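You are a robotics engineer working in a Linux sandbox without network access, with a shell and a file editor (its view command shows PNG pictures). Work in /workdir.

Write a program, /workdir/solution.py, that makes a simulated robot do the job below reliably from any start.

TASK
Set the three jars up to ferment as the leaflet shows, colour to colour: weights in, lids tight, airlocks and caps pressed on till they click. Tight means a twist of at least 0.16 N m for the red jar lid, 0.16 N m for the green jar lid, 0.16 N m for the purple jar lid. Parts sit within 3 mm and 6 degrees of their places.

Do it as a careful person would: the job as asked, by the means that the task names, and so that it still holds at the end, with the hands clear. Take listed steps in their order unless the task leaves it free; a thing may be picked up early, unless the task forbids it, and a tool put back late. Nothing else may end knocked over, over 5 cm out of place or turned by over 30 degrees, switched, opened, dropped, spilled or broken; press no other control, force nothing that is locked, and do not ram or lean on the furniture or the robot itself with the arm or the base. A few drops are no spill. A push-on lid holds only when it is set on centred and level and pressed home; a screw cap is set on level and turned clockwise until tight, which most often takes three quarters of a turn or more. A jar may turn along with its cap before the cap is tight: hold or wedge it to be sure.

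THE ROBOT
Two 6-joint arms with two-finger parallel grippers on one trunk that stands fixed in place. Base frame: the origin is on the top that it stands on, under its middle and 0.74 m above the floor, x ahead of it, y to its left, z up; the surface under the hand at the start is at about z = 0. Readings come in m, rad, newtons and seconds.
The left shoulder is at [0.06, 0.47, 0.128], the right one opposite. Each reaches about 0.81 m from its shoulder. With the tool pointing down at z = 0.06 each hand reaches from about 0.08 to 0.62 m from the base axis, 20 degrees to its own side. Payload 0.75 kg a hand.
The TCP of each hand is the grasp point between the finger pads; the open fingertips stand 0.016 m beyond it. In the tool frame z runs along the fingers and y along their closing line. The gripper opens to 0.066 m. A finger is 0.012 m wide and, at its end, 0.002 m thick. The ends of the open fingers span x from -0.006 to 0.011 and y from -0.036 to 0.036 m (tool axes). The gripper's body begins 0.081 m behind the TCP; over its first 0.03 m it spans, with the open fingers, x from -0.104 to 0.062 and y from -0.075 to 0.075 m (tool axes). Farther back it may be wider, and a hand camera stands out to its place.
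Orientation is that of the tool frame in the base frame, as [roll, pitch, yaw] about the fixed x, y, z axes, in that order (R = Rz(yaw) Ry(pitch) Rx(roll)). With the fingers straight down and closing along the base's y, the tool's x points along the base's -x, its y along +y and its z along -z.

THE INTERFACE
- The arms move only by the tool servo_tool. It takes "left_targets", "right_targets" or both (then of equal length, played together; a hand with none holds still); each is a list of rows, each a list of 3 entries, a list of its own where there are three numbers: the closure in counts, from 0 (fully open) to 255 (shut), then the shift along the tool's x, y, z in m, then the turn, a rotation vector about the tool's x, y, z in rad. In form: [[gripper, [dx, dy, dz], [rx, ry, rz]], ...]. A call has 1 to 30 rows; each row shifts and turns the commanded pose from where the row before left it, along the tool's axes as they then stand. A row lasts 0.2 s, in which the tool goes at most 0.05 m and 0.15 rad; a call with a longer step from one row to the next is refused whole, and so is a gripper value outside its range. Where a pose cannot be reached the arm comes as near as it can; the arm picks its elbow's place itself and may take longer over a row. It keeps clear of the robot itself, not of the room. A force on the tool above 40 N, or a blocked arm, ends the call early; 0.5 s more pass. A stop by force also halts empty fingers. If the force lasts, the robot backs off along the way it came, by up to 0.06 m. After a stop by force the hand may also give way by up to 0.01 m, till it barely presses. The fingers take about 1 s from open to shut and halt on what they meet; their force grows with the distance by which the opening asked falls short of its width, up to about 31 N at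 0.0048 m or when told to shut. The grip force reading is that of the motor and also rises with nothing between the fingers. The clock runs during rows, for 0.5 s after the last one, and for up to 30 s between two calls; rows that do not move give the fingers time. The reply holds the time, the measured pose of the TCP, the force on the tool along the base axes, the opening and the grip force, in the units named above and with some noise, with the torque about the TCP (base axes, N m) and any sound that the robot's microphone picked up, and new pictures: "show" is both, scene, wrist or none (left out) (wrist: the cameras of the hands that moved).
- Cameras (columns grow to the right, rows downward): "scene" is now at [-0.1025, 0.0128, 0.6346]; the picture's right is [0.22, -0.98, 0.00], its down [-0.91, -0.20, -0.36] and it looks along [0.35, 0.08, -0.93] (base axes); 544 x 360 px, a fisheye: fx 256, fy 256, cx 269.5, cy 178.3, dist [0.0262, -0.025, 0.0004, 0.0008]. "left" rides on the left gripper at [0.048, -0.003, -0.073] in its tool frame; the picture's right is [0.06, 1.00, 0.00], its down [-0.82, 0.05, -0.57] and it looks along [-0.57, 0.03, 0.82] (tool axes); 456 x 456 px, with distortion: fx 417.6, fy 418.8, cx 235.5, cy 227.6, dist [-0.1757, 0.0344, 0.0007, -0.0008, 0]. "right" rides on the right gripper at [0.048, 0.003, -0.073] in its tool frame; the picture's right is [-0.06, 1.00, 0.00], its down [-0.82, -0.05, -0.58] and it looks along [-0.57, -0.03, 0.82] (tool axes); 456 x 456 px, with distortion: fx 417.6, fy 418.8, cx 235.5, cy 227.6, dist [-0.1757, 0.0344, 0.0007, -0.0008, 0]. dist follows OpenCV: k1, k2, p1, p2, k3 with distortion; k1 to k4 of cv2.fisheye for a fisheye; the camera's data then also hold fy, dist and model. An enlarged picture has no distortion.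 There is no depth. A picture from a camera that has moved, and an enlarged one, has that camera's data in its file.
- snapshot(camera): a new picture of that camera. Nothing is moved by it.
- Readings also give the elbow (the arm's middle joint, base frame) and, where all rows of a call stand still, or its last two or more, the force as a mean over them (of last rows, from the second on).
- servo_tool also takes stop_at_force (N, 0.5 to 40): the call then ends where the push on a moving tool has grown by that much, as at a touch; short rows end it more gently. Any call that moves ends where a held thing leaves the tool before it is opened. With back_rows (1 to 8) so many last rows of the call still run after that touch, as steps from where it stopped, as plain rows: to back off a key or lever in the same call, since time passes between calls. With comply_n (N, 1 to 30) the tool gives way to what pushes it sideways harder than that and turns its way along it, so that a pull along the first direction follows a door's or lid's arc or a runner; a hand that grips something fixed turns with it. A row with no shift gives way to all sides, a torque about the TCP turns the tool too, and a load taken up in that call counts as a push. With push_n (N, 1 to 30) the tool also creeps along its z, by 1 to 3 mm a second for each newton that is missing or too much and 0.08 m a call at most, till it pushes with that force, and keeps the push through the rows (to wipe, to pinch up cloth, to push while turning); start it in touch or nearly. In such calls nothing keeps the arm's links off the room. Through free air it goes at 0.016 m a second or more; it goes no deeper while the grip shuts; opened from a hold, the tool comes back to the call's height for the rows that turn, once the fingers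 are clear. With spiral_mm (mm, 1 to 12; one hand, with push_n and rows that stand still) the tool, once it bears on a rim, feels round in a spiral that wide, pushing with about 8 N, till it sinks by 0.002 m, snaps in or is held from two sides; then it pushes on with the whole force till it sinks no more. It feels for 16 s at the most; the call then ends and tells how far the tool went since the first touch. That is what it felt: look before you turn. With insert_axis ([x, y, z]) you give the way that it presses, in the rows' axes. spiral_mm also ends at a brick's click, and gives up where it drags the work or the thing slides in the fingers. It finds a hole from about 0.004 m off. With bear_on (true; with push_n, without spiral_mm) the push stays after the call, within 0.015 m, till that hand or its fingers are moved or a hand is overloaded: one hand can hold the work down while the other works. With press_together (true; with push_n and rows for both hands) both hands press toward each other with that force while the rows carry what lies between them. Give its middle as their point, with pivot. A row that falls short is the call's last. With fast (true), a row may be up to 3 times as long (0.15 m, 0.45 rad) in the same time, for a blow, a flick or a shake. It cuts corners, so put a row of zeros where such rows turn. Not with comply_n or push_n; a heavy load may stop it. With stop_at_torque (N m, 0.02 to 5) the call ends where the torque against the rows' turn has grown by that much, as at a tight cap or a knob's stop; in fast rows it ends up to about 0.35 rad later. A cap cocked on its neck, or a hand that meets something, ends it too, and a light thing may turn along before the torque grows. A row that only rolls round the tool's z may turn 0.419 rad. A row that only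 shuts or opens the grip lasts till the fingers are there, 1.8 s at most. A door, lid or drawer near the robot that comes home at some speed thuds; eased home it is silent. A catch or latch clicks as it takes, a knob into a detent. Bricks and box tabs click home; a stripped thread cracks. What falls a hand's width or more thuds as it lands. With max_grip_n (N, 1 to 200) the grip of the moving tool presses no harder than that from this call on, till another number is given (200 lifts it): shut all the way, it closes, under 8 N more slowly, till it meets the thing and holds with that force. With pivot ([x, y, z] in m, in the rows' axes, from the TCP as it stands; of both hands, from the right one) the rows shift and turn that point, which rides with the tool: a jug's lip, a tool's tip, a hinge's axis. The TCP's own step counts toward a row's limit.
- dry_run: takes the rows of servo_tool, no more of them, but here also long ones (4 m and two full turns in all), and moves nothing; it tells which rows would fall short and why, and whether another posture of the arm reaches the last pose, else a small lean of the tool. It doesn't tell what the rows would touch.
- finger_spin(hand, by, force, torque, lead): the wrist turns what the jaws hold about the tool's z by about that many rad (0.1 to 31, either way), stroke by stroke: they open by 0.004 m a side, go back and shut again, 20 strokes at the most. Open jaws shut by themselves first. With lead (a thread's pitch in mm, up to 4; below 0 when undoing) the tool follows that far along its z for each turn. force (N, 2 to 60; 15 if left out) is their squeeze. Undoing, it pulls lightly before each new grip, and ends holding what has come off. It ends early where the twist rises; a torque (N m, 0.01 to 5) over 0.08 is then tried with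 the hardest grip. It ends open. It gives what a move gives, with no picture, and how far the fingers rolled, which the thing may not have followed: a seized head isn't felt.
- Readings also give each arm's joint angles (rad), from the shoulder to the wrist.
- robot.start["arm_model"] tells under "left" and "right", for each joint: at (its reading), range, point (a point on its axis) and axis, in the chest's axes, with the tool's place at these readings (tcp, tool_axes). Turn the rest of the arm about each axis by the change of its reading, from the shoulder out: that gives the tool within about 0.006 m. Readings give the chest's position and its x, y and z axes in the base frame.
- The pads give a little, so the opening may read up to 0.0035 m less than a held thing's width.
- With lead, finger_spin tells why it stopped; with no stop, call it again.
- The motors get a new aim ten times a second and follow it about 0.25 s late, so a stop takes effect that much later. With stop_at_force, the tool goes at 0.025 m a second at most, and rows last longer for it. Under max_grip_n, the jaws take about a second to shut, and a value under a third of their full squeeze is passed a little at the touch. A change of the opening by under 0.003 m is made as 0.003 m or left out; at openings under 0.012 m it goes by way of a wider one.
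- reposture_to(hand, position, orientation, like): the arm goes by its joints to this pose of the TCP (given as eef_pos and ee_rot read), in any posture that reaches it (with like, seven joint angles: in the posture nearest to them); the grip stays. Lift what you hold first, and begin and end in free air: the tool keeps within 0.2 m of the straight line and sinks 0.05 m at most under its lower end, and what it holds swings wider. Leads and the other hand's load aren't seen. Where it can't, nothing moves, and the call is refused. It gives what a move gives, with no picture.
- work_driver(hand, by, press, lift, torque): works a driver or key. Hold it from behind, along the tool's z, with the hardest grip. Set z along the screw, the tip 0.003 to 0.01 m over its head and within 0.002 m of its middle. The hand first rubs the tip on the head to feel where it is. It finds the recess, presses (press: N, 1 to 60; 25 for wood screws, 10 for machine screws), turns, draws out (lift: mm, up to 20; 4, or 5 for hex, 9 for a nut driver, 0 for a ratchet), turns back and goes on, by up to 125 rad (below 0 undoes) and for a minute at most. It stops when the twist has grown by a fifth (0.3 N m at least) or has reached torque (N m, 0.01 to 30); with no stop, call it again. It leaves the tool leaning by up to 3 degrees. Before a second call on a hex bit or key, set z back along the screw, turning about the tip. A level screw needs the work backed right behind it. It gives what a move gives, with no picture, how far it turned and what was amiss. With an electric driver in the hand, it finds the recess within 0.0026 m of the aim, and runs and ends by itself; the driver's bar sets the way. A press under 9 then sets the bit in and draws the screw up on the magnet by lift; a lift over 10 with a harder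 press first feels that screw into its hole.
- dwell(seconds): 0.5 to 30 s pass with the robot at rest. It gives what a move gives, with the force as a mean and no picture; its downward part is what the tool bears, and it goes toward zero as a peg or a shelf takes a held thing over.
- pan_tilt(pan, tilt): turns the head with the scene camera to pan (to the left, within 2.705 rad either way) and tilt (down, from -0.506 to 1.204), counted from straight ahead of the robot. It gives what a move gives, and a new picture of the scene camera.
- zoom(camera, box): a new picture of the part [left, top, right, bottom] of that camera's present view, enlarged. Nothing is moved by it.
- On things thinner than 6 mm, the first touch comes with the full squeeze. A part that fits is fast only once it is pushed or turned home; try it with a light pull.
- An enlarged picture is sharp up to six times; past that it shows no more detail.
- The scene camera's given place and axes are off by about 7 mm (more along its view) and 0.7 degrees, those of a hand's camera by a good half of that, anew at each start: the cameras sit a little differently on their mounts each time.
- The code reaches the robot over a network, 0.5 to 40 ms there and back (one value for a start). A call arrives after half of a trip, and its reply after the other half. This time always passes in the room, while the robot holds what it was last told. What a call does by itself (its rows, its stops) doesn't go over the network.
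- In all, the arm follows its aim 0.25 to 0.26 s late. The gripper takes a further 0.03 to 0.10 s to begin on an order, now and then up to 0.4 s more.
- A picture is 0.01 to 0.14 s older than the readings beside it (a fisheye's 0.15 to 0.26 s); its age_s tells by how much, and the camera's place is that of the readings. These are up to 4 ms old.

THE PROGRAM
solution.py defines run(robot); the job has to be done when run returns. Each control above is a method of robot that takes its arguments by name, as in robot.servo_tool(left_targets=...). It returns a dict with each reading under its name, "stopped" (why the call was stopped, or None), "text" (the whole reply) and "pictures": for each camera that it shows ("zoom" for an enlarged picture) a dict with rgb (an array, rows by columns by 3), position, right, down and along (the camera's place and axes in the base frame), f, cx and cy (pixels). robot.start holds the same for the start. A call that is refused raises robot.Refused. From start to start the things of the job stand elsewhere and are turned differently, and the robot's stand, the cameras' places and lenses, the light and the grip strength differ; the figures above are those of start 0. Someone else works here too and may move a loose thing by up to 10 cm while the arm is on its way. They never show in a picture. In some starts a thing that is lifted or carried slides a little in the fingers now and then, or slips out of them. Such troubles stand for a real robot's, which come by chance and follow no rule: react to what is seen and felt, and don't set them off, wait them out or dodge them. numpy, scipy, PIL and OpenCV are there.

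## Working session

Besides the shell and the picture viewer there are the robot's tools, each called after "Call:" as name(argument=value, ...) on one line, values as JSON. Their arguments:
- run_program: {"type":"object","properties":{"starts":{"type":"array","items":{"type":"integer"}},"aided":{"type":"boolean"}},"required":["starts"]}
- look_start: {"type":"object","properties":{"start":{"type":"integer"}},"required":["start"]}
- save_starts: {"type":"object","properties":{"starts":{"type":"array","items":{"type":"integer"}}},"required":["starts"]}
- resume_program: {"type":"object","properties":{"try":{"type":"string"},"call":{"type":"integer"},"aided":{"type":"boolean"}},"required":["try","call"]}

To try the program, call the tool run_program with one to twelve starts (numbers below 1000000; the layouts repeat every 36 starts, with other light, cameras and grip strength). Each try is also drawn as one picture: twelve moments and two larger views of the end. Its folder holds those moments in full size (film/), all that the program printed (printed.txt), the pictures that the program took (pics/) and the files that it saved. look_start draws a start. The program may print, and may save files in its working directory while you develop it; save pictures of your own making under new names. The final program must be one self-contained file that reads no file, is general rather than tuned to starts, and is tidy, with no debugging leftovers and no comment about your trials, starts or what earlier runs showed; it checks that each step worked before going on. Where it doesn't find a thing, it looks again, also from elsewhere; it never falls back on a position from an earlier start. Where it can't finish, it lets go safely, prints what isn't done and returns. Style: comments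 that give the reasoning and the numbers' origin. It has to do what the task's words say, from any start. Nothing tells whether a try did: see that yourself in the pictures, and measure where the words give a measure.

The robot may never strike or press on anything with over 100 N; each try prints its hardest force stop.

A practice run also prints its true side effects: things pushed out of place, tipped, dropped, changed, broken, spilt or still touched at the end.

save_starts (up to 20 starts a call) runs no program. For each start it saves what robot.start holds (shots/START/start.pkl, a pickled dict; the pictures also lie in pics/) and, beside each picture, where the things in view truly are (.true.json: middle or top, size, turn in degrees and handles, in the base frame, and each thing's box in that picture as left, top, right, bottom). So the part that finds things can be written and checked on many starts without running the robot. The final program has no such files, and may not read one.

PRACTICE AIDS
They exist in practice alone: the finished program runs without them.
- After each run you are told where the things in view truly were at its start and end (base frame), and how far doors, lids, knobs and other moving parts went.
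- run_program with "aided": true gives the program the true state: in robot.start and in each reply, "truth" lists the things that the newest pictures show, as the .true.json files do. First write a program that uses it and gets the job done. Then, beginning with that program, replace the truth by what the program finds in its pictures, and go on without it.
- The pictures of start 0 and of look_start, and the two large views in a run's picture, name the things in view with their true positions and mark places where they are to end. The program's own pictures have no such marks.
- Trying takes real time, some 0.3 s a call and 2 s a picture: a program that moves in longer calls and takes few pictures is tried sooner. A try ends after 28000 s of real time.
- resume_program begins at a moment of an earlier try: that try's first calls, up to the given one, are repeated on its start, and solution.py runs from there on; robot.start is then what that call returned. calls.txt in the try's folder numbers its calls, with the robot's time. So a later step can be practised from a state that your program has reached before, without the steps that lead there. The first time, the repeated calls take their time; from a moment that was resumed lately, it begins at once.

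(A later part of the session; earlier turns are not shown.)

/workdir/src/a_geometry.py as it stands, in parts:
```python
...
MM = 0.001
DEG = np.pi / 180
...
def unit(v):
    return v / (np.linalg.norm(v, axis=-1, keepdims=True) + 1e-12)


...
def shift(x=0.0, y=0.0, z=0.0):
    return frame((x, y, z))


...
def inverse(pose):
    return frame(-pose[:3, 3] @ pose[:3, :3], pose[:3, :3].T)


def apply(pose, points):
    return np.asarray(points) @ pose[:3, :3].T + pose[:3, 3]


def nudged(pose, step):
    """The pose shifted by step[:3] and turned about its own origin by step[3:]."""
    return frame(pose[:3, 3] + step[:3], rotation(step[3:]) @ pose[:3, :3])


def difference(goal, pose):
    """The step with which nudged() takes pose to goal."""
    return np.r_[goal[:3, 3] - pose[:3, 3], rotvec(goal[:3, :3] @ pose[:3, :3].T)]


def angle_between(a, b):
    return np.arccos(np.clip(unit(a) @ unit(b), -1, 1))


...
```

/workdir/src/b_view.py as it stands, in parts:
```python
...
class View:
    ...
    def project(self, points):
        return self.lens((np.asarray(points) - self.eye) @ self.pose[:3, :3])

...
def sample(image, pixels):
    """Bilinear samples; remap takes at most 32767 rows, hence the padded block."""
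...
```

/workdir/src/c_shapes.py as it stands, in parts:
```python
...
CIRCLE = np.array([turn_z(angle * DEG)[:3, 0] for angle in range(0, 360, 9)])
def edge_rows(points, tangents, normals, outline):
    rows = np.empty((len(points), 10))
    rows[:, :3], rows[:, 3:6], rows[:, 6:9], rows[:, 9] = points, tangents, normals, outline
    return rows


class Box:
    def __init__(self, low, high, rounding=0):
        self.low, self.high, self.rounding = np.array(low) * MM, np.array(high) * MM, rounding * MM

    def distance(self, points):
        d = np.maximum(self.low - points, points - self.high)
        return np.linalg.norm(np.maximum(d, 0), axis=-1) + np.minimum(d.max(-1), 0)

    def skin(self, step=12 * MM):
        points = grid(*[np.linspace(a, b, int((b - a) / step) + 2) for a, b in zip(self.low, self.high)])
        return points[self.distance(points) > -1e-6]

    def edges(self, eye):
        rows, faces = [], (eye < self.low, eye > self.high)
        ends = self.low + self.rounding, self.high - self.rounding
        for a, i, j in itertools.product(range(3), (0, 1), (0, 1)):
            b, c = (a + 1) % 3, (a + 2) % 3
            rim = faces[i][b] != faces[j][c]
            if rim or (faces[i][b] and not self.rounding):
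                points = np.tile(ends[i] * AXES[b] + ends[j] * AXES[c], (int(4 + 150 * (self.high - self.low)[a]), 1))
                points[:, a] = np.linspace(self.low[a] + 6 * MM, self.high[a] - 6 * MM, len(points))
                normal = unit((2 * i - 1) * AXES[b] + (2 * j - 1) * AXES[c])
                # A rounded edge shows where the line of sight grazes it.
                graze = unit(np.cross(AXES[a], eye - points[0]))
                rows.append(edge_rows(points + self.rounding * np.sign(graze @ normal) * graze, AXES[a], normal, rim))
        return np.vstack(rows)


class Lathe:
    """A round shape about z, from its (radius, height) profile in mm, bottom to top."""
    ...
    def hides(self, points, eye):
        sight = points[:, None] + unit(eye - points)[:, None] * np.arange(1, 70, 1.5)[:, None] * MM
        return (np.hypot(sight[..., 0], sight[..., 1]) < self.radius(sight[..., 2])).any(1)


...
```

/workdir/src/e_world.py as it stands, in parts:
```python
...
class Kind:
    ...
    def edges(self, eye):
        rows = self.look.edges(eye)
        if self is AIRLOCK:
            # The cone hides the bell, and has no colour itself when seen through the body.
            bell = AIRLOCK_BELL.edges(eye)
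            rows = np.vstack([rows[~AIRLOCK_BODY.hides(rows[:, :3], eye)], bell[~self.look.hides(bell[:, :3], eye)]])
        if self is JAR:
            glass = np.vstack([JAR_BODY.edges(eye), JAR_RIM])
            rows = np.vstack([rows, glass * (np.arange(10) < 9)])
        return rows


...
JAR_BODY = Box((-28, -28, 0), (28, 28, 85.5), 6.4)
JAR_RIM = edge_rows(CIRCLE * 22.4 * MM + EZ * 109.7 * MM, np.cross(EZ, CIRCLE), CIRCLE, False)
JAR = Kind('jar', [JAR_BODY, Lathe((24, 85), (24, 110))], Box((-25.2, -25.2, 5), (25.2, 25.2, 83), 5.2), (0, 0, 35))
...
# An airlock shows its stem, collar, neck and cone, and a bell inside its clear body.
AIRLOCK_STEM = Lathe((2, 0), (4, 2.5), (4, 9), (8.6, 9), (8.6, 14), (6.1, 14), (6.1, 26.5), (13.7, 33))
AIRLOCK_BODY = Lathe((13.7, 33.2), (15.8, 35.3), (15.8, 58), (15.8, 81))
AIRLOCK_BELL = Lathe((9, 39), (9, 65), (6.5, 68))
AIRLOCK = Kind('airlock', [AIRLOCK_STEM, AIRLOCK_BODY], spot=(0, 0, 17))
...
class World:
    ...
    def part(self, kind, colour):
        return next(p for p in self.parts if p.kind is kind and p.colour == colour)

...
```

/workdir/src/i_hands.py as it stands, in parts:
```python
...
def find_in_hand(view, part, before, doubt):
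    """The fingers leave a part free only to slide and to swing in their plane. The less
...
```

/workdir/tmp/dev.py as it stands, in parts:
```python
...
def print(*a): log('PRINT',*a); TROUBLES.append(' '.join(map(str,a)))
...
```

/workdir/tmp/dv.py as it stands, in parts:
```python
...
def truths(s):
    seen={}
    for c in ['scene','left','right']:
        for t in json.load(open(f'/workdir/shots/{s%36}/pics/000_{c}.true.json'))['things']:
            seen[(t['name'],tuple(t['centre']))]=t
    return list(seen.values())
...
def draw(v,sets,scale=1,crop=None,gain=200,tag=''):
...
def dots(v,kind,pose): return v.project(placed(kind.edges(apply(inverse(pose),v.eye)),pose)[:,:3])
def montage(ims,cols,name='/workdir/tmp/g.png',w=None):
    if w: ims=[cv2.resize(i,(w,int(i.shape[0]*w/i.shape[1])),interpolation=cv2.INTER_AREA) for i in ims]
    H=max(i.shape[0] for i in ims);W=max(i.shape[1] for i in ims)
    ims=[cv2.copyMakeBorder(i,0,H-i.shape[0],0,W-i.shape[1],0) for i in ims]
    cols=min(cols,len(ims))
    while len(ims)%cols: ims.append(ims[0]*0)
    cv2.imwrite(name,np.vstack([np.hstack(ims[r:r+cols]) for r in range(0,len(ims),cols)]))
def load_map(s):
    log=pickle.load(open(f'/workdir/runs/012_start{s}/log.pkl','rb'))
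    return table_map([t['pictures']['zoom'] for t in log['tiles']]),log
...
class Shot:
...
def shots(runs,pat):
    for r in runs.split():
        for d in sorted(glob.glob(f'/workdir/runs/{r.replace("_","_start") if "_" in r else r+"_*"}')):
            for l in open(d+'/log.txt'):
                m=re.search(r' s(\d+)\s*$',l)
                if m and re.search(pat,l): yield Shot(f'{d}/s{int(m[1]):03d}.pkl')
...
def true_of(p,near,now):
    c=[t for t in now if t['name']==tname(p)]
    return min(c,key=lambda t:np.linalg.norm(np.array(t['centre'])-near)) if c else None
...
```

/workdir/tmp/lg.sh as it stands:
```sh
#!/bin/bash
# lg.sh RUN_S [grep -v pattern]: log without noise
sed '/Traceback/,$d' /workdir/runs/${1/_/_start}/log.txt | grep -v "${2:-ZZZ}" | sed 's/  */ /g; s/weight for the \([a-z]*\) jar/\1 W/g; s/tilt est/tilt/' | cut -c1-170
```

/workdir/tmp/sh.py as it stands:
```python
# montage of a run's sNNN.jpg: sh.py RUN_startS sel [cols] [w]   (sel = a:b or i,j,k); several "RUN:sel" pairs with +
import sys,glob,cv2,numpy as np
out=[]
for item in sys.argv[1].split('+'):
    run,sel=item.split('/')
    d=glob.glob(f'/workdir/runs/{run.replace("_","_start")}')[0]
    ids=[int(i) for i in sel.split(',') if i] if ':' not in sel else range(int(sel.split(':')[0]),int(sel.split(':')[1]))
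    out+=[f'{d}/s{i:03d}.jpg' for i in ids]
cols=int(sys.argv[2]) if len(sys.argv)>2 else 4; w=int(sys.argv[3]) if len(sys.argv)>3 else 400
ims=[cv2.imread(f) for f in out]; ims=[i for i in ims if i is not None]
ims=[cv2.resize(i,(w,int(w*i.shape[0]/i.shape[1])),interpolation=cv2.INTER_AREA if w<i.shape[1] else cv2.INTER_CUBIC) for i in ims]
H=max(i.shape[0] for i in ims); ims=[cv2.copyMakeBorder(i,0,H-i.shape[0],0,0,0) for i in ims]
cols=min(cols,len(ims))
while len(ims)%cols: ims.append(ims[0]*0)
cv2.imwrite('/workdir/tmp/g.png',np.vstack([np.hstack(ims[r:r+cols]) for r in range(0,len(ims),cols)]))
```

```bash
cd /workdir && tmp/lg.sh 031_13 | sed -n '/fit green lid/,/fit purple lid/p' | grep -v "survey\|BAD" | cut -c1-150 | sed 's/stopped in row.*limit at/STOP/' | head -70
```

```text
[368 601] ======== fit green lid (state 368) cpu 62
[377 605] changed: red jar lid [343.2 205.1 118. ] tilt 0 from [ 280.9 -285. 11. ]
[377 605] free spot green lid [240. 0. 0.] 1s
[377 605] pick green lid right lean 12 cpu 67
[379 615] sight green lid chg [-1.6 0.1 0.1] at [ 251.4 -164.1 10.1] true-est [0.4 0.1 0.9] tilt 0 true 0 s43
[383 621] PRINT green lid: the fingers missed the green lid
[383 621] let go green lid F [-3. -4. 1.] Tz -0.06 w 0.0
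[394 628] changed: green jar lid [ 300.7 -124.9 11. ] tilt 0 from [ 251.7 -164. 11. ]
[394 628] free spot green lid [240. 0. 0.] 1s
[394 628] pick green lid right lean -12 cpu 71
[396 639] sight green lid chg [-1.9 0.5 0.5] at [ 299.8 -124.5 10.5] true-est [ 0.9 -0.4 0.5] tilt 0 true 0 s45
[403 648] hold green lid w=54.0 sc 0.82 chg [ 0.2 -0.1 -0.4] [ 0.5 0.6 -0.2] at [ 304.6 -126.1 24.8] true-est [ 1.1 -0.8 -0.8] tilt 1 true 0 s46
[403 648] PRINT green lid: the green lid cannot be placed as it is held
[403 648] PRINT the green lid cannot be placed as it is held
[403 648] let go green lid F [-0. 2. -9.] Tz -0.03 w 54.0
[414 656] changed: green jar lid [ 309.7 -126.9 11. ] tilt 0 from [ 300.7 -124.9 11. ]
[414 656] free spot green lid [220. 40. 0.] 2s
[414 656] pick green lid right lean -0 cpu 75
[416 666] sight green lid chg [-1.8 0.2 0.6] at [ 308.2 -126.6 10.6] true-est [ 1.5 -0.3 0.4] tilt 0 true 0 s48
[421 673] hold green lid w=54.0 sc 0.80 chg [-0.9 0. -0.4] [0.4 0.3 0. ] at [ 307. -125.5 24.3] true-est [ 1.7 -0.5 -0.3] tilt 1 true 0 s49
[421 673] PRINT green lid: the green lid cannot be placed as it is held
[421 673] PRINT the green lid cannot be placed as it is held
[421 673] let go green lid F [ 1. -0. -9.] Tz -0.01 w 54.0
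[432 681] free spot green lid [220. 40. 0.] 2s
[432 681] pick green lid right lean 24 cpu 81
[434 692] sight green lid chg [-0.8 -1. 0.3] at [ 310.5 -125.4 10.3] true-est [0.2 0.5 0.7] tilt 0 true 0 s51
[440 699] hold green lid w=54.9 sc 0.87 chg [-0.4 0.1 0.2] [-0.1 0.1 -0.1] at [ 310.1 -124.1 22.8] true-est [-0.4 1.2 0.2] tilt 0 true 0 s52
[443 712] hold green lid w=54.9 sc 0.84 chg [-0.5 -0.2 -0.4] [-0.2 -0.1 -0.2] at [217.7 39.8 20.3] true-est [0.8 0.2 0.7] tilt 0 true 1 s53
[446 715] lower to -2.0 off [ 1.7 -0.3 0. ] [-0.1 -0.5 0. ] F [0. 1. 9.] Tz -0.21 w 54.9
[446 715] let go green lid off [ 1.7 -0.3 0. ] [-0.1 -0.5 0. ] F [0. 1. 9.] Tz -0.21 w 54.9
[450 726] pick green lid left lean -0 cpu 82
[453 734] sight green lid chg [1.6 0. 1.4] at [221.6 40. 11.4] true-est [ 0.9 -0.1 -0.4] tilt 0 true 0 s54
[458 741] hold green lid w=54.5 sc 0.83 chg [-0.3 0.2 -0.5] [-0.3 0.1 0. ] at [221.7 39.7 25.7] true-est [ 1.7 0.2 -0.7] tilt 1 true 0 s55
[460 747] hold green lid w=54.5 sc 0.81 chg [-1. -0. -0.1] [ 0. -0.3 0. ] at [345.8 100.1 135. ] true-est [-0.4 1. 0. ] tilt 0 true 0 s56
[462 748] lined up [0. 0. 0.]
[466 752] lower to 2.5 off [ 0.8 -1.4 6.4] [-0.5 -0.2 0.2] F [ 6. -8. 18.] Tz -0.02 w 54.5
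[466 752] stroke 144 drop 6.5 off [ 0.8 -1.4 8. ] [-0.5 -0.2 0.2] F [ 6. -8. 18.] Tz -0.02 w 54.5
[469 763] stroke -330 drop 5.0 off [ 1.5 -2.3 7. ] [ 0.4 -0.1 -144. ] F [-8. 10. 1.] Tz 0.03 w 65.5
[472 776] stroke 324 drop 5.0 off [ 1.4 -0. 6.8] [ -0.4 0.4 -173.9] F [-13. 14. 0.] Tz 0.00 w 54.0
[477 802] stroke -318 drop 1.6 off [ 2.6 -1.1 3.3] [ 0.1 0.2 -137.6] F [-6. 10. -2.] Tz 0.06 w 65.9
[480 814] stroke 324 drop 1.6 off [ 1.8 -0.4 6.6] [ -0.3 0.7 -179.2] F [-14. 15. -0.] Tz 0.04 w 54.5
[482 828] reply: ['stopped in row 20 (left hand): the held thing left the tool; the commanded pose is now the measured one']
[495 842] proof False turned 467 off [-16.2 6.8 15.3] [ 1.8 1.9 26.1] F [ 6. -10. 6.] Tz 0.01 w 0.0
[495 842] stroke 168 drop 0.0 off [-16.2 6.8 15.3] [ 1.8 1.9 26.1] F [ 6. -10. 6.] Tz 0.01 w 0.0
[496 844] reply: ['STOP 47 N (the readings are from after the stop); the commanded 
[509 858] proof False turned 622 off [-16.4 7. 16.3] [0.9 2.1 7.7] F [ 2. -5. 2.] Tz 0.03 w 0.0
[509 858] stroke 150 drop 0.0 off [-16.4 7. 16.3] [0.9 2.1 7.7] F [ 2. -5. 2.] Tz 0.03 w 0.0
[510 859] reply: ['STOP 45 N (the readings are from after the stop); the commanded 
[523 873] proof False turned 640 off [-15.9 7.3 17.4] [ 0.4 2.2 -6.4] F [ 3. -6. 2.] Tz 0.03 w 0.0
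[523 873] stroke 132 drop 0.0 off [-15.9 7.3 17.4] [ 0.4 2.2 -6.4] F [ 3. -6. 2.] Tz 0.03 w 0.0
[524 875] reply: ['STOP 48 N (the readings are from after the stop); the commanded 
[537 889] proof False turned 655 off [-16.2 6.9 18.4] [ -0.4 2.3 -21.1] F [ 3. -5. 2.] Tz 0.02 w 0.0
[537 889] stroke 120 drop 0.0 off [-16.2 6.9 18.4] [ -0.4 2.3 -21.1] F [ 3. -5. 2.] Tz 0.02 w 0.0
[538 890] reply: ['STOP 40 N (the readings are from after the stop); the commanded 
[551 904] proof False turned 669 off [-15.7 7.6 19.5] [ -0.6 2.3 -35.1] F [-0. -2. -1.] Tz 0.05 w 0.0
[551 904] stroke 108 drop 0.0 off [-15.7 7.6 19.5] [ -0.6 2.3 -35.1] F [-0. -2. -1.] Tz 0.05 w 0.0
[552 905] reply: ['STOP 45 N (the readings are from after the stop); the commanded 
[565 920] proof False turned 683 off [-15.1 8.4 19.9] [ -0.8 2.4 -49. ] F [ 2. -4. 1.] Tz 0.00 w 0.0
[565 920] stroke 90 drop 0.0 off [-15.1 8.4 19.9] [ -0.8 2.4 -49. ] F [ 2. -4. 1.] Tz 0.00 w 0.0
[566 921] reply: ['STOP 48 N (the readings are from after the stop); the commanded 
[579 935] proof False turned 697 off [-15.1 8.4 19.9] [ -0.9 2. -63.4] F [-1. 0. 0.] Tz 0.10 w 0.0
[579 935] stroke 78 drop 0.0 off [-15.1 8.4 19.9] [ -0.9 2. -63.4] F [-1. 0. 0.] Tz 0.10 w 0.0
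[580 936] reply: ['STOP 44 N (the readings are from after the stop); the commanded 
[593 950] proof False turned 711 off [-13.4 11.2 21.2] [ -0.8 2.1 -75.5] F [-3. 2. -2.] Tz 0.05 w 0.0
[593 950] stroke 66 drop 0.0 off [-13.4 11.2 21.2] [ -0.8 2.1 -75.5] F [-3. 2. -2.] Tz 0.05 w 0.0
[594 957] reply: ['STOP 40 N (the readings are from after the stop); the commanded
[607 972] proof False turned 724 off [ 4.7 5. 21.7] [ 1. -1.8 -144.8] F [ 2. -2. 1.] Tz 0.02 w 0.0
[608 973] stroke -330 drop 0.0 off [ 4.7 5.1 22. ] [ 0.9 -1.7 -144.8] F [-7. 9. -7.] Tz -0.01 w 65.9
[611 986] stroke 324 drop 0.0 off [ 0.2 -0.1 0.4] [ -0.3 0.2 -174.8] F [-9. 10. -0.] Tz -0.04 w 54.0
[612 987] reply: ['stopped in row 4 (left hand): the torque grew by the amount asked; the commanded pose is now the measured one']
```

```bash
cd /workdir && cat > tmp/an40.py <<'EOF'
exec(open('/workdir/tmp/dv.py').read())
ims=[]
for s,cols in ((7,['red']),(12,['green','purple']),(13,['green','purple']),(16,['purple']),(17,['red'])):
    sh=Shot(f'031_{s}',0); v=sh.view
    for c in cols:
        p=sh.world.part(AIRLOCK,c); uv=v.project(p.middle)
        ims.append(draw(v,[(dots(v,AIRLOCK,p.pose)[::3],(0,0,255))],1,(*(uv-150),*(uv+150)),tag=f'{s} {c} {(p.middle/MM).round()}'))
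for s,c in ((2,'purple'),(18,'purple'),(24,'purple'),(26,'green'),(28,'green')):
    v,_=load_map(s); t=[t for t in truths(s) if t['name']==c+' airlock'][0]; uv=v.project(np.array(t['centre']))
    ims.append(draw(v,[],1,(*(uv-150),*(uv+150)),tag=f'{s} {c} {(np.array(t["centre"])/MM).round()}'))
montage(ims,4)
EOF
python tmp/an40.py
```

```text
(no output)
```

View /workdir/tmp/g.png

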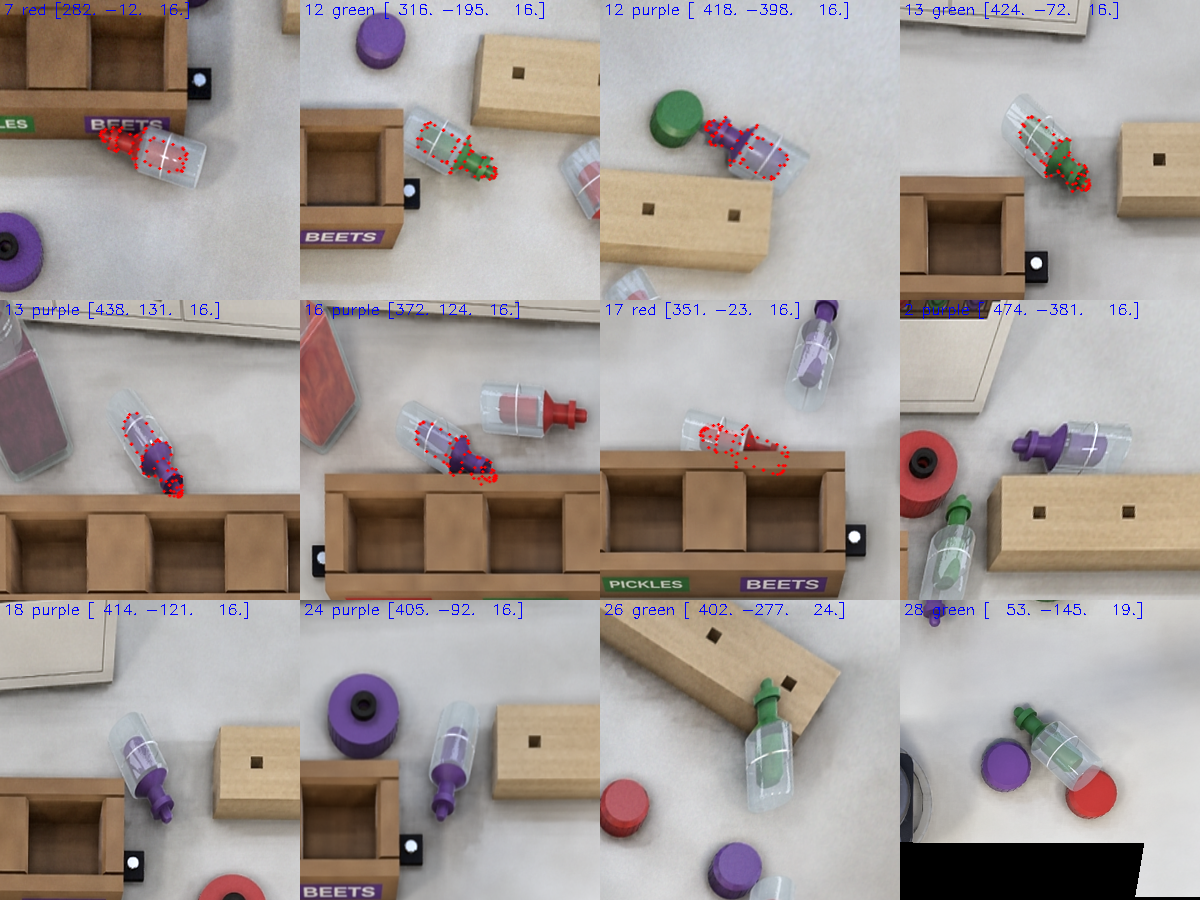

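```bash
cd /workdir && for s in 1 7 9 12 13 15 16 17; do tmp/lg.sh 031_$s | grep "hold [a-z]* airlock\|pick [a-z]* airlock" | sed 's/\[[0-9 ]*\] //; s/ airlock//; s/ at \[[^]]*\]//; s/cpu.*//' | awk '/pick/{printf "\n%s %s %s: ", $2,$3,$5; next}{ match($0,/true-est \[[^]]*\]/); printf "%s %s %s/%s| ", $5, substr($0,RSTART+9,RLENGTH-9), $(NF-3), $(NF-1)}'; done | cut -c1-200; grep "hold red airlock" runs/031_start13/log.txt | sed 's/.* s/s/' | tr '\n' ' '; python tmp/sh.py 031_13/70,71,72,73+031_17/77,78,79,80 4 330
```

```text
green right 60: 0.60 [ 3.2 -3.8 -2.7] 90/90| 0.43 [ 4.2 5.9 -6. ] 5/1| 0.52 [ 3.5 5. -5.8] 2/6| 0.54 [ 2.2 3.7 -2.3] 5/7| 0.65 [ 2.8 3.5 -1.6] 0/2| 
red left 52: 0.62 [ 1.9 -3.2 -3. ] 90/91| 0.66 [-2.2 -0.5 -2.8] 0/2| 
purple right -60: 0.68 [ 1.9 -3.9 2.1] 90/90| 0.51 [ 2.2 -0.6 -2. ] 15/23| 0.58 [-1.5 0.7 -1.7] 8/8| 0.67 [-0.6 1.4 -1.6] 0/1| 
green right 52: 
green right 90: 0.70 [ 0.3 -2.2 0. ] 89/90| 0.69 [ 0.3 -1.5 0. ] 90/90| 
green right 52: 0.59 [-3. 1.4 -5.1] 79/90| 0.56 [-0.5 9.1 5.5] 1/12| 0.60 [-0.9 8.3 5.8] 0/12| 
purple left 52: 0.60 [ 0.6 -2.4 -1.3] 90/90| 0.57 [ 1.4 -1.3 -3.3] 0/1| 
green right 90: 0.69 [ 2.6 -0.2 -0.4] 89/90| 0.69 [ 1.9 0.2 -0.7] 90/91| 
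green right 52: 
green right 60: 
green right 90: 0.67 [ 1. -0.3 -0.8] 90/90| 0.72 [ 1.2 0.5 -0. ] 90/90| 
green right 52: 0.62 [ 0.5 2.6 -1.4] 89/90| 0.56 [ 0.9 1. -3.4] 0/1| 0.56 [ 0.7 0.5 -3.4] 3/5| 
red right 52: 
red right 90: 0.69 [1.7 1.5 0.5] 89/90| 0.72 [ 1.2 1.1 -1.2] 89/90| 
red right 52: 0.60 [ 1.9 2. -0.4] 90/90| 0.51 [-0.1 1.1 -2. ] 0/1| 
red right -60: 0.69 [ 0.7 0.4 -0.9] 92/90| 0.72 [-0.5 0.6 1.6] 0/3| 
red left 45: 0.48 [-9.6 -5.1 -7.9] 83/89| 0.54 [ 3. 8.3 11.7] 0/6| 
red left 52: 0.68 [ 1.8 -5. -1.5] 88/90| 0.68 [-2.2 -1.5 -2.6] 0/2| 
green right 52: 0.58 [-2. 0.6 -3.4] 88/90| 0.68 [ 0.3 3.9 -2.5] 0/2| 0.70 [ 0.3 4.1 -2.6] 0/2| 
red right -60: 0.72 [ 1.5 -1.2 0.7] 91/90| 0.69 [ 0.1 2.4 -1.2] 2/2| 0.72 [ 1.2 3.6 -0.8] 0/3| 0.71 [ 0.3 2.9 -0.5] 1/4| 0.70 [ 1.9 4.3 -3. ] 1/4| 0.72 [ 1.9 3.8 -2.8] 0/3| 0.71 [ 2.2 3.8 -3.2] 1/3| 0
purple left 60: 0.62 [ 3. 0.6 -1.7] 89/90| 0.66 [ 1.9 0.1 -2.6] 0/1| 
red left 90: 0.77 [1.5 0.2 0.1] 91/90| 0.75 [ 1.2 -2.6 1.3] 90/90| 
green right -60: 
green right -60: 
green right -60: 0.69 [1.6 1. 0.9] 92/90| 0.77 [ 0.5 -2.6 0.7] 0/2| 0.77 [ 1. -3.1 0.2] 0/1| 
red left 52: 0.68 [ 0.2 -3.3 1.3] 89/90| 0.72 [-0. 0.7 -2.6] 0/1| 
green right 52: 0.61 [-3.5 -1.3 -2.9] 89/90| 0.59 [-2. 0.1 -3. ] 1/1| 
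purple right 90: 0.66 [-1.4 -0.2 -0.4] 91/90| 0.68 [ 1.4 0.3 -2.1] 88/89| 
purple right 52: 0.64 [-0.6 3. -2.5] 88/90| 0.48 [-8.9 4.2 1.5] 6/1| 0.61 [-7.6 3.7 0. ] 3/8| 0.61 [-8.7 2.9 -2.2] 1/11| 
s71 s72 s76 s77 
```

View /workdir/tmp/g.png

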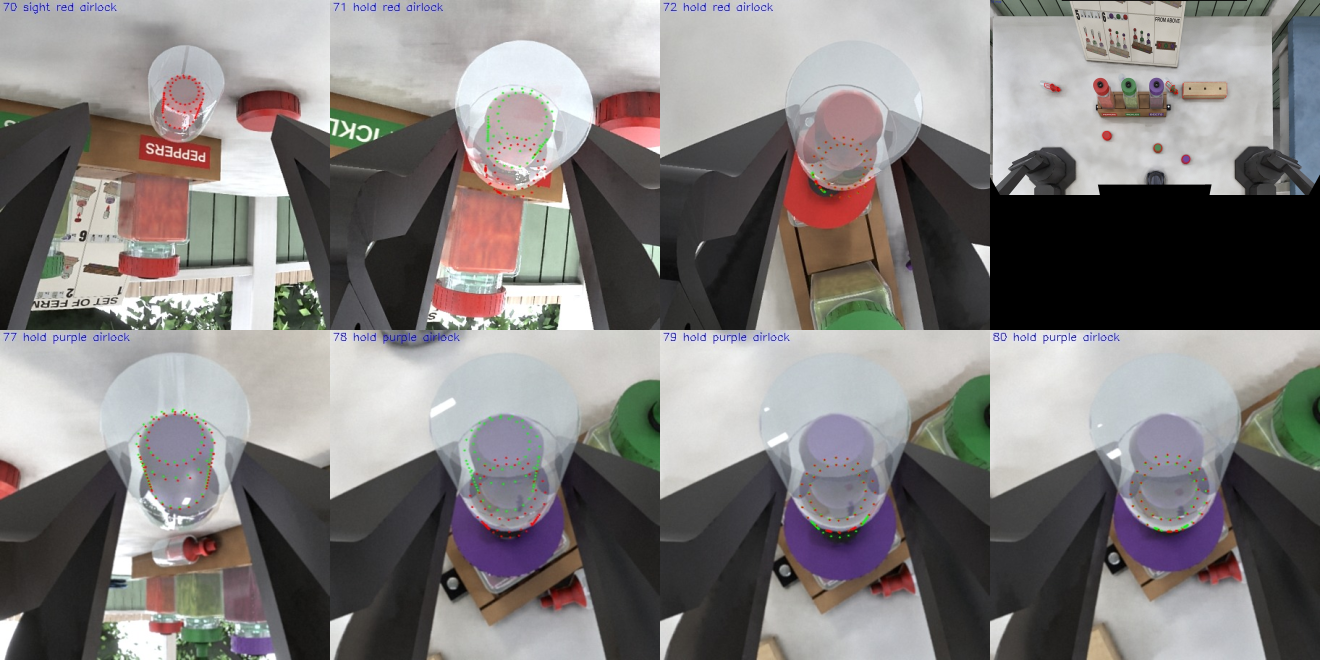

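```bash
cd /workdir && cat > tmp/an41.py <<'EOF'
exec(open('/workdir/tmp/dv.py').read())
ims=[]
S=list(shots('031_17 031_12 031_16 031_15','hold .* airlock'))
print([(s.name,round(angle_between(s.before[:3,2],-EZ)/DEG*np.sign(s.before[0,2]))) for s in S])
for name in sys.argv[1:]:
    run,n=name.split('/'); s=Shot(run,int(n)); v=s.view; v.pose=v.mount; pose=s.arm.in_hand
    eye=apply(inverse(pose),v.eye)
    body=v.project(apply(pose,AIRLOCK_BODY.edges(eye)[:,:3]))
    c=v.project(apply(pose,AIRLOCK.middle))
    ims.append(draw(v,[(dots(v,AIRLOCK,pose),(0,0,255)),(body,(0,200,0))],1.5,(80,0,400,400),tag=name))
montage(ims,3)
EOF
python tmp/an41.py 031_17/77 | cut -c1-900
```

```text
[('031_17/62', 52), ('031_17/63', 51), ('031_17/73', 90), ('031_17/74', 90), ('031_17/77', 52), ('031_17/78', 52), ('031_17/79', 46), ('031_17/80', 42), ('031_12/48', -60), ('031_12/49', -62), ('031_16/3', 90), ('031_16/4', 89), ('031_16/67', -60), ('031_16/68', -61), ('031_16/69', -61), ('031_16/74', 52), ('031_16/75', 51), ('031_15/64', 52), ('031_15/65', 51), ('031_15/66', 51), ('031_15/71', -60), ('031_15/72', -60), ('031_15/73', -62), ('031_15/74', -63), ('031_15/75', -62), ('031_15/76', -62), ('031_15/77', -62), ('031_15/78', -62), ('031_15/83', 60), ('031_15/84', 59)]
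```

```bash
cd /workdir && python tmp/an41.py 031_17/77 031_16/75 031_17/73 031_12/49 031_16/68 031_16/3 >/dev/null
```

```text
(no output)
```

View /workdir/tmp/g.png

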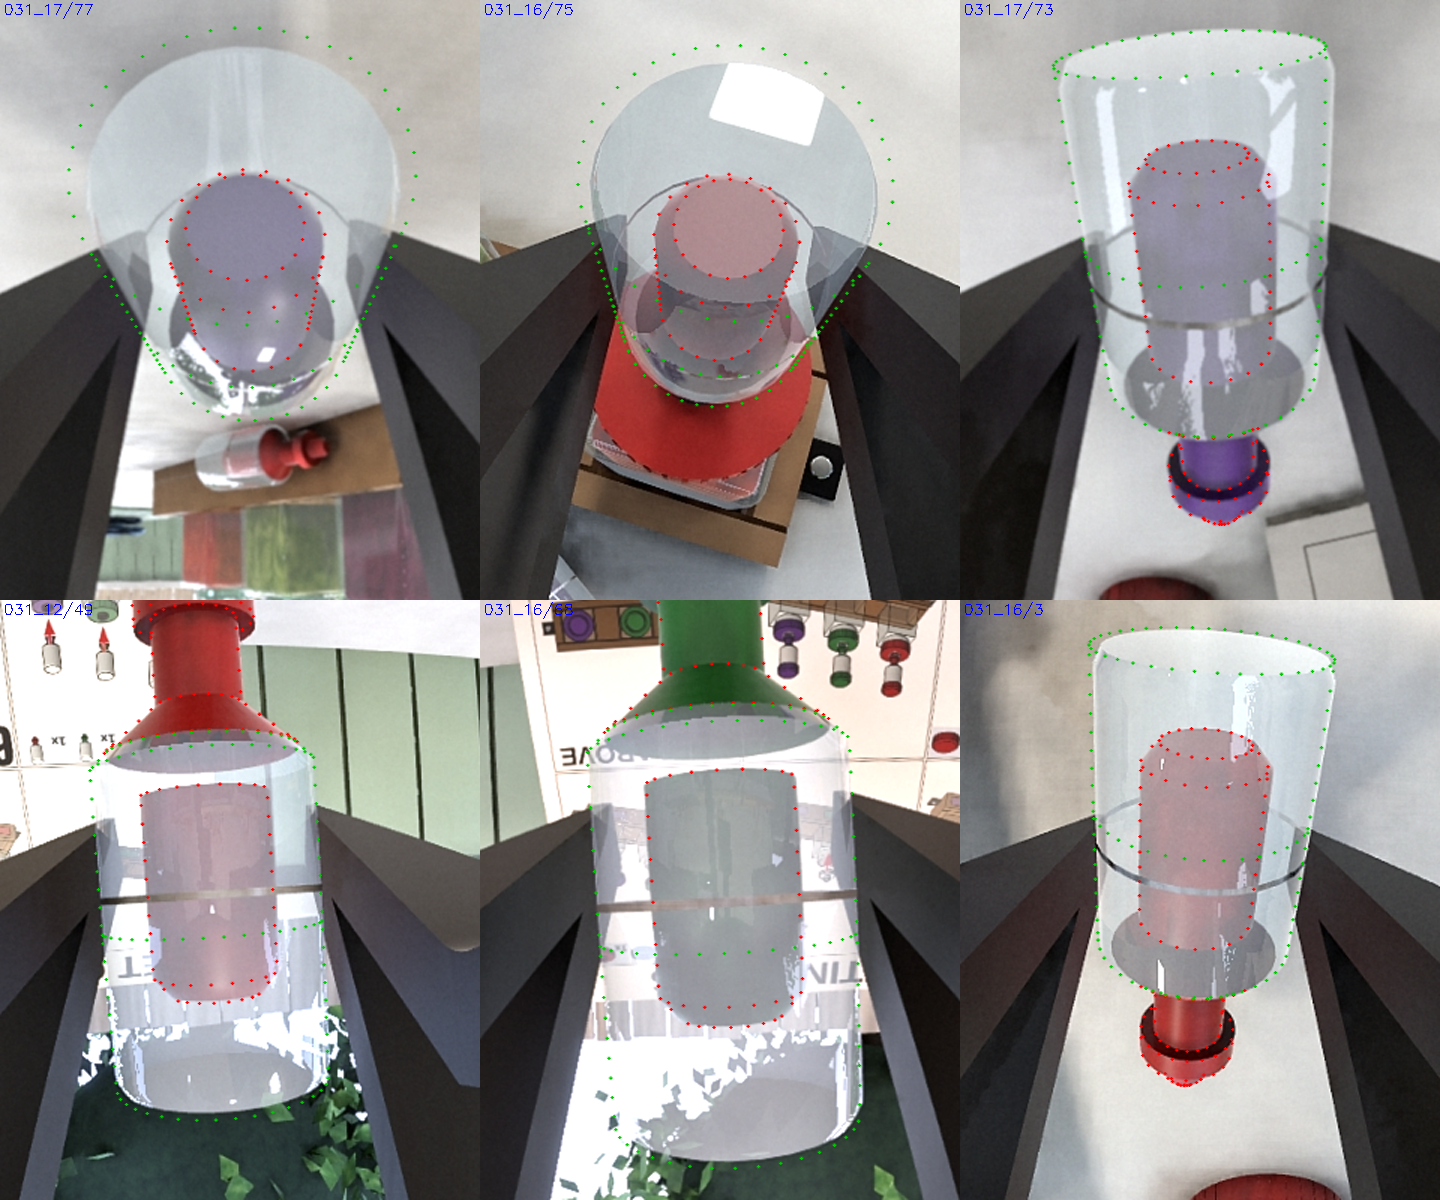

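```bash
cd /workdir && cat > tmp/an42.py <<'EOF'
exec(open('/workdir/tmp/dv.py').read())
S=[s for s in shots('031','hold .* airlock') if abs(angle_between(s.before[:3,2],-EZ)/DEG-90)<3 and s.before[0,2]>0]
print(len(S))
R,Z=np.arange(3,18,0.1),np.arange(25,85,0.1); ang=np.arange(0,360,4)*DEG; C=np.c_[np.cos(ang),np.sin(ang),0*ang]
H=np.zeros((2,len(Z),len(R))); 
for s in S:
    v=s.view; v.pose=v.mount; pose=s.arm.in_hand; eye=apply(inverse(pose),v.eye)
    near=(C@unit(eye*[1,1,0]))>0
    for i,z in enumerate(Z):
        P=apply(pose,(R[:,None,None]*C+EZ*z)*MM); uv=v.project(P); t=unit(np.roll(uv,1,1)-np.roll(uv,-1,1))[...,::-1]*[1,-1]
        st=np.linalg.norm(sample(v.rgb,uv+0.8*t)-sample(v.rgb,uv-0.8*t),axis=-1); st=st/(st+0.05)
        H[0,i]+=st[:,near].mean(1); H[1,i]+=st[:,~near].mean(1)
H/=len(S)
from scipy.ndimage import maximum_filter
for name,h in (('near',H[0]),('far',H[1]),('both',H.mean(0))):
    pk=np.argwhere((h==maximum_filter(h,9))&(h>0.36)); print(name,[(round(R[j],1),round(Z[i],1),round(h[i,j],2)) for i,j in pk if h[i,j]>0.42].__repr__().replace('np.float64','').replace('((','(').replace('), (',' ')[:900])
im=np.hstack([H[0],H[1],H.mean(0)])[::-1]; cv2.imwrite('tmp/g.png',cv2.resize(np.clip((im-0.2)*450,0,255).astype(np.uint8),None,fx=1.5,fy=1.2))
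EOF
python tmp/an42.py
```

```text
12
near [(5.1 25.0 0.52) 6.1 25.8 0.53) 9.6 29.1 0.53) 13.8 33.4 0.8) 3.3 34.3 0.43) 3.9 34.8 0.43) 15.0 34.8 0.64) 15.7 35.4 0.65) 17.6 37.4 0.5) 17.0 38.9 0.42) 9.4 39.4 0.52) 15.9 40.3 0.43) 16.1 42.9 0.48) 16.0 44.4 0.49) 3.0 44.7 0.6) 15.9 46.8 0.45) 6.5 46.9 0.57) 7.9 47.8 0.56) 16.0 47.8 0.45) 9.4 48.8 0.68) 16.0 49.2 0.45) 9.5 49.9 0.6) 15.9 50.2 0.44) 15.9 51.1 0.44) 14.2 52.1 0.68) 14.3 53.1 0.61) 15.9 53.3 0.71) 15.9 54.3 0.71) 15.9 56.4 0.44) 15.9 57.6 0.44) 15.9 59.0 0.43) 3.0 70.7 0.55) 5.2 71.4 0.43) 14.6 80.8 0.52) 3.0 83.2 0.56))]
far [(17.9 33.1 0.44) 13.6 33.8 0.57) 16.2 34.7 0.46) 10.6 37.8 0.52) 3.0 41.3 0.52) 3.0 42.6 0.55) 16.6 52.6 0.43) 16.5 53.6 0.44) 6.7 67.9 0.82) 3.6 69.1 0.71) 3.0 69.3 0.71) 14.6 80.6 0.57) 11.3 81.2 0.49) 9.6 81.5 0.49) 8.1 81.8 0.5) 6.9 82.0 0.52) 3.2 82.5 0.59))]
both [(13.8 33.4 0.69) 15.6 35.3 0.54) 17.6 37.3 0.44) 9.3 39.2 0.47) 16.1 42.8 0.42) 9.5 48.8 0.47) 9.5 49.9 0.44) 14.3 52.1 0.47) 15.8 53.2 0.55) 15.8 54.2 0.56) 6.7 67.9 0.61) 3.6 69.1 0.45) 14.4 80.7 0.54))]
```

```bash
cd /workdir && python - <<'EOF'
def sub(fn,a,b,n=1):
    s=open(fn).read(); assert s.count(a)>=1,(fn,a); open(fn,'w').write(s.replace(a,b) if n==0 else s.replace(a,b,n))
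f='src/e_world.py'
sub(f,"""            bell = AIRLOCK_BELL.edges(eye)
            rows = np.vstack([rows[~AIRLOCK_BODY.hides(rows[:, :3], eye)], bell[~self.look.hides(bell[:, :3], eye)]])
        if self is JAR:
            glass = np.vstack([JAR_BODY.edges(eye), JAR_RIM])
            rows = np.vstack([rows, glass * (np.arange(10) < 9)])
        return rows
""","""            body = AIRLOCK_BODY.edges(eye)
            behind = np.vstack([AIRLOCK_BELL.edges(eye), faint(body[body[:, 9] > 0]), AIRLOCK_RINGS,
                                FILL_LINE[FILL_LINE[:, 6:9] @ eye > 0]])
            rows = np.vstack([rows[~AIRLOCK_BODY.hides(rows[:, :3], eye)],
                              behind[~self.look.hides(behind[:, :3] + 0.5 * MM * EZ, eye)]])
        if self is JAR:
            rows = np.vstack([rows, faint(JAR_BODY.edges(eye)), JAR_RIM])
        return rows
""")
sub(f,"JAR_RIM = edge_rows(CIRCLE * 22.4 * MM + EZ * 109.7 * MM, np.cross(EZ, CIRCLE), CIRCLE, False)","JAR_RIM = ring(22.4, 109.7)")
sub(f,"(6.1, 26.5), (13.7, 33))","(6.1, 26.3), (13.8, 33.4))")
sub(f,"AIRLOCK_BODY = Lathe((13.7, 33.2), (15.8, 35.3), (15.8, 58), (15.8, 81))","AIRLOCK_BODY = Lathe((13.8, 33.6), (15.8, 35.5), (15.8, 58), (15.8, 79.4), (14.5, 80.7))")
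sub(f,"AIRLOCK_BELL = Lathe((9, 39), (9, 65), (6.5, 68))","""AIRLOCK_BELL = Lathe((9.1, 39.2), (9.1, 65.4), (6.7, 67.9))
AIRLOCK_RINGS, FILL_LINE = np.vstack([ring(13.8, 33.4)[::2], ring(14.5, 80.7)[::2]]), ring(15.9, 53.25 + np.arange(40) % 2)""")
sub('src/c_shapes.py',"class Box:",'''def faint(edges):
    """Edges that show, but not as the outline of a colour."""
    return edges * (np.arange(10) < 9)


def ring(radius, height):
    return edge_rows((CIRCLE * radius + np.outer(height, EZ)) * MM, np.cross(EZ, CIRCLE), CIRCLE, False)


class Box:''')
EOF
cat > tmp/an43.py <<'EOF'
# in-hand fits: from the logged prior and from perturbed ones
exec(open('/workdir/tmp/dv.py').read())
rng=np.random.default_rng(0); N=int(sys.argv[3]) if len(sys.argv)>3 else 3; bad=tot=0; prev=None
for s in shots(sys.argv[1],sys.argv[2]):
    v=s.view; out=v.pose; v.pose=v.mount; part=s.arm.held; mid=shift(*part.kind.middle)
    first=not(prev and prev[0].split('/')[0]==s.name.split('/')[0] and int(prev[0].split('/')[1])+1==int(s.name.split('/')[1]))
    before=s.before if first else prev[1]
    pose,sc=find_in_hand(v,part,before,1.0 if first else 0.5); prev=(s.name,pose)
    w=s.arm.pose(v.q)@pose; m=apply(w,part.kind.middle); t=true_of(part,m,v.truth); d=difference(pose@mid,before@mid)
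    res=[]
    for k in range(N):
        st=np.array([rng.uniform(-6,6)*MM,0,rng.uniform(-6,6)*MM,0,rng.uniform(-8,8)*DEG,0])
        p2,s2=find_in_hand(v,part,nudged(pose@mid,st)@inverse(mid),0.5); e=difference(p2@mid,pose@mid)
        ok=np.linalg.norm(e[:3])<1.5*MM and angle_between(p2[:3,2],pose[:3,2])<2*DEG; tot+=1; bad+=not ok
        if not ok: res.append(f'{np.linalg.norm(e[:3])/MM:.0f}mm/{angle_between(p2[:3,2],pose[:3,2])/DEG:.0f}/{s2:.2f}')
    with np.printoptions(precision=1): print(s.name[4:],'%3.0f'%(angle_between(pose[:3,2],-EZ)/DEG*np.sign(pose[0,2])),'%.2f'%sc,'chg %.1f %.1f'%(np.linalg.norm(d[:3])/MM,np.linalg.norm(d[3:])/DEG),t and (np.array(t['centre'])-m)/MM,'%.0f/%s'%(angle_between(w[:3,2],EZ)/DEG,t and t['tilt']),*res)
print('bad',bad,'of',tot)
EOF
python tmp/an43.py 031 'hold .* airlock' 2
```

```text
1/55  60 0.60 chg 1.1 0.2 [ 2.3 -4.3 -2.2] 90/90
1/56  59 0.47 chg 1.9 1.4 [ 1.5  5.3 -1.6] 1/1
1/57  56 0.47 chg 0.3 3.0 [ 0.8  4.4 -2.1] 1/6 7mm/3/0.44 2mm/8/0.46
1/58  63 0.63 chg 2.4 7.3 [ 1.2  3.3 -0. ] 6/7
1/59  63 0.67 chg 0.6 0.4 [1.5 3.  0.6] 1/2
1/64  53 0.59 chg 1.3 0.6 [ 0.5  0.1 -1.9] 90/91
1/65  53 0.62 chg 1.1 0.2 [-1.3 -0.1  0.7] 1/2
1/70 -58 0.70 chg 2.5 1.7 [ 2.3 -3.8  1.2] 90/90
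1/71 -45 0.48 chg 1.1 13.2 [ 1.3 -0.8 -1.3] 13/23 1mm/10/0.64 1mm/10/0.69
1/72 -36 0.69 chg 1.2 9.5 [-1.   0.3 -1.7] 8/8
1/73 -36 0.74 chg 0.2 0.1 [-0.1  0.9 -1.7] 1/1
12/48 -59 0.71 chg 1.8 1.2 [ 0.9  0.5 -0.2] 89/90
12/49 -59 0.79 chg 0.8 0.4 [-1.1  0.4  1.7] 3/3
13/71  45 0.62 chg 1.2 0.4 [ 0.6  0.1 -0.3] 89/89
13/72  44 0.57 chg 1.5 1.5 [ 0.3 -0.1  0.3] 5/6
13/76  51 0.61 chg 1.9 0.9 [ 2.4 -2.4 -0.6] 89/90
13/77  51 0.67 chg 0.7 0.2 [-1.4 -1.1  0.1] 1/2
15/64  51 0.59 chg 1.6 1.2 [-1.4  0.6 -2.9] 88/90 1mm/2/0.57
15/65  52 0.68 chg 1.3 1.4 [ 0.8  3.1 -0.1] 1/2
15/66  52 0.69 chg 0.2 0.1 [ 0.8  3.2 -0.1] 1/2
15/71 -60 0.76 chg 1.3 0.4 [ 1.4 -1.5  0.1] 91/90
15/72 -60 0.74 chg 1.9 0.3 [-0.6  2.  -1. ] 1/2
15/73 -59 0.77 chg 0.3 0.9 [-0.1  2.9 -0.7] 4/3
15/74 -59 0.77 chg 0.2 0.1 [-1.2  2.2 -0.4] 4/4
15/75 -59 0.76 chg 0.4 0.7 [-0.4  3.1 -1.1] 4/4
15/76 -59 0.77 chg 0.5 0.1 [-0.2  2.7 -0.9] 3/3
15/77 -59 0.79 chg 0.4 0.2 [-0.8  2.3 -1. ] 3/3
15/78 -60 0.78 chg 0.3 0.6 [-0.5  2.5 -1.2] 2/2
15/83  60 0.60 chg 1.0 0.5 [ 0.6  0.7 -0.3] 89/90
15/84  60 0.63 chg 1.0 0.4 [ 0.8  0.1 -0.5] 1/1
16/3  89 0.80 chg 2.3 1.3 [ 1.2  0.2 -0.4] 90/90
16/4  89 0.80 chg 0.5 0.1 [ 1.4 -2.5  1.4] 90/90
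16/67 -59 0.73 chg 1.5 1.1 [1.8 1.2 1. ] 89/90
16/68 -59 0.80 chg 0.7 0.3 [ 0.3 -2.6  0.9] 3/2
16/69 -59 0.79 chg 0.4 0.3 [ 0.8 -3.1  0.4] 2/1
16/74  52 0.63 chg 0.9 0.5 [ 2.6 -1.6  2.4] 90/90
16/75  52 0.66 chg 0.6 0.2 [0.9 0.9 0.2] 1/1
17/62  52 0.56 chg 0.7 0.2 [-2.   0.4 -1.9] 90/90 7mm/7/0.46
17/63  52 0.58 chg 1.1 0.3 [-1.3 -0.5 -0.2] 0/1
17/73  89 0.70 chg 1.7 1.4 [-1.1 -0.6 -1.6] 89/90
17/74  89 0.72 chg 1.1 0.4 [ 1.6 -0.1 -1.6] 88/89
17/77  52 0.55 chg 2.5 0.7 [ 0.6  0.8 -1.5] 89/90
17/78  53 0.58 chg 1.4 0.6 [-1.2 -0.6 -0.1] 1/1
17/79  52 0.57 chg 0.6 0.4 [-1.  -0.5 -1.2] 7/8
17/80  52 0.59 chg 0.5 0.2 [-2.1 -0.7 -0.5] 10/11
7/52  90 0.71 chg 0.5 0.1 [ 0.  -2.1  0.1] 90/90
7/53  90 0.72 chg 0.5 0.1 [ 0.2 -1.3  0.1] 90/90
7/56  51 0.59 chg 1.5 0.7 [ 1.5 -2.4 -0.2] 89/90
7/57  52 0.66 chg 0.6 0.7 [-0.7  1.6 -0.1] 11/12
7/58  52 0.66 chg 0.5 0.1 [-1.   0.9  0.2] 11/12
7/62  52 0.61 chg 1.2 0.2 [ 0.8 -0.5 -0.5] 90/90
7/63  51 0.54 chg 0.9 0.7 [ 0.4 -1.3 -0.6] 0/1
9/51  90 0.68 chg 0.9 0.4 [ 2.2 -0.1  0. ] 90/90
9/52  90 0.72 chg 1.6 0.2 [ 2.  -0.1 -0.6] 91/91
9/61  90 0.72 chg 1.1 0.4 [ 1.2 -0.3 -1. ] 90/90
9/62  90 0.73 chg 0.5 0.1 [ 1.2  0.2 -0. ] 90/90
9/65  52 0.66 chg 0.7 1.0 [ 0.9  0.7 -0.6] 90/90
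9/66  51 0.58 chg 1.2 0.5 [ 0.   0.9 -1.3] 1/1
9/67  55 0.62 chg 0.4 3.8 [-0.1  0.4 -0.9] 5/5
9/75  90 0.68 chg 1.1 0.2 [1.9 1.4 0. ] 89/90
9/76  90 0.73 chg 0.4 0.2 [ 1.3  0.6 -0.7] 90/90
9/79  52 0.65 chg 1.1 0.4 [2.3 0.7 0.3] 89/90
9/80  51 0.57 chg 1.9 1.2 [-0.5  0.8 -1.6] 2/1
bad 6 of 126
```

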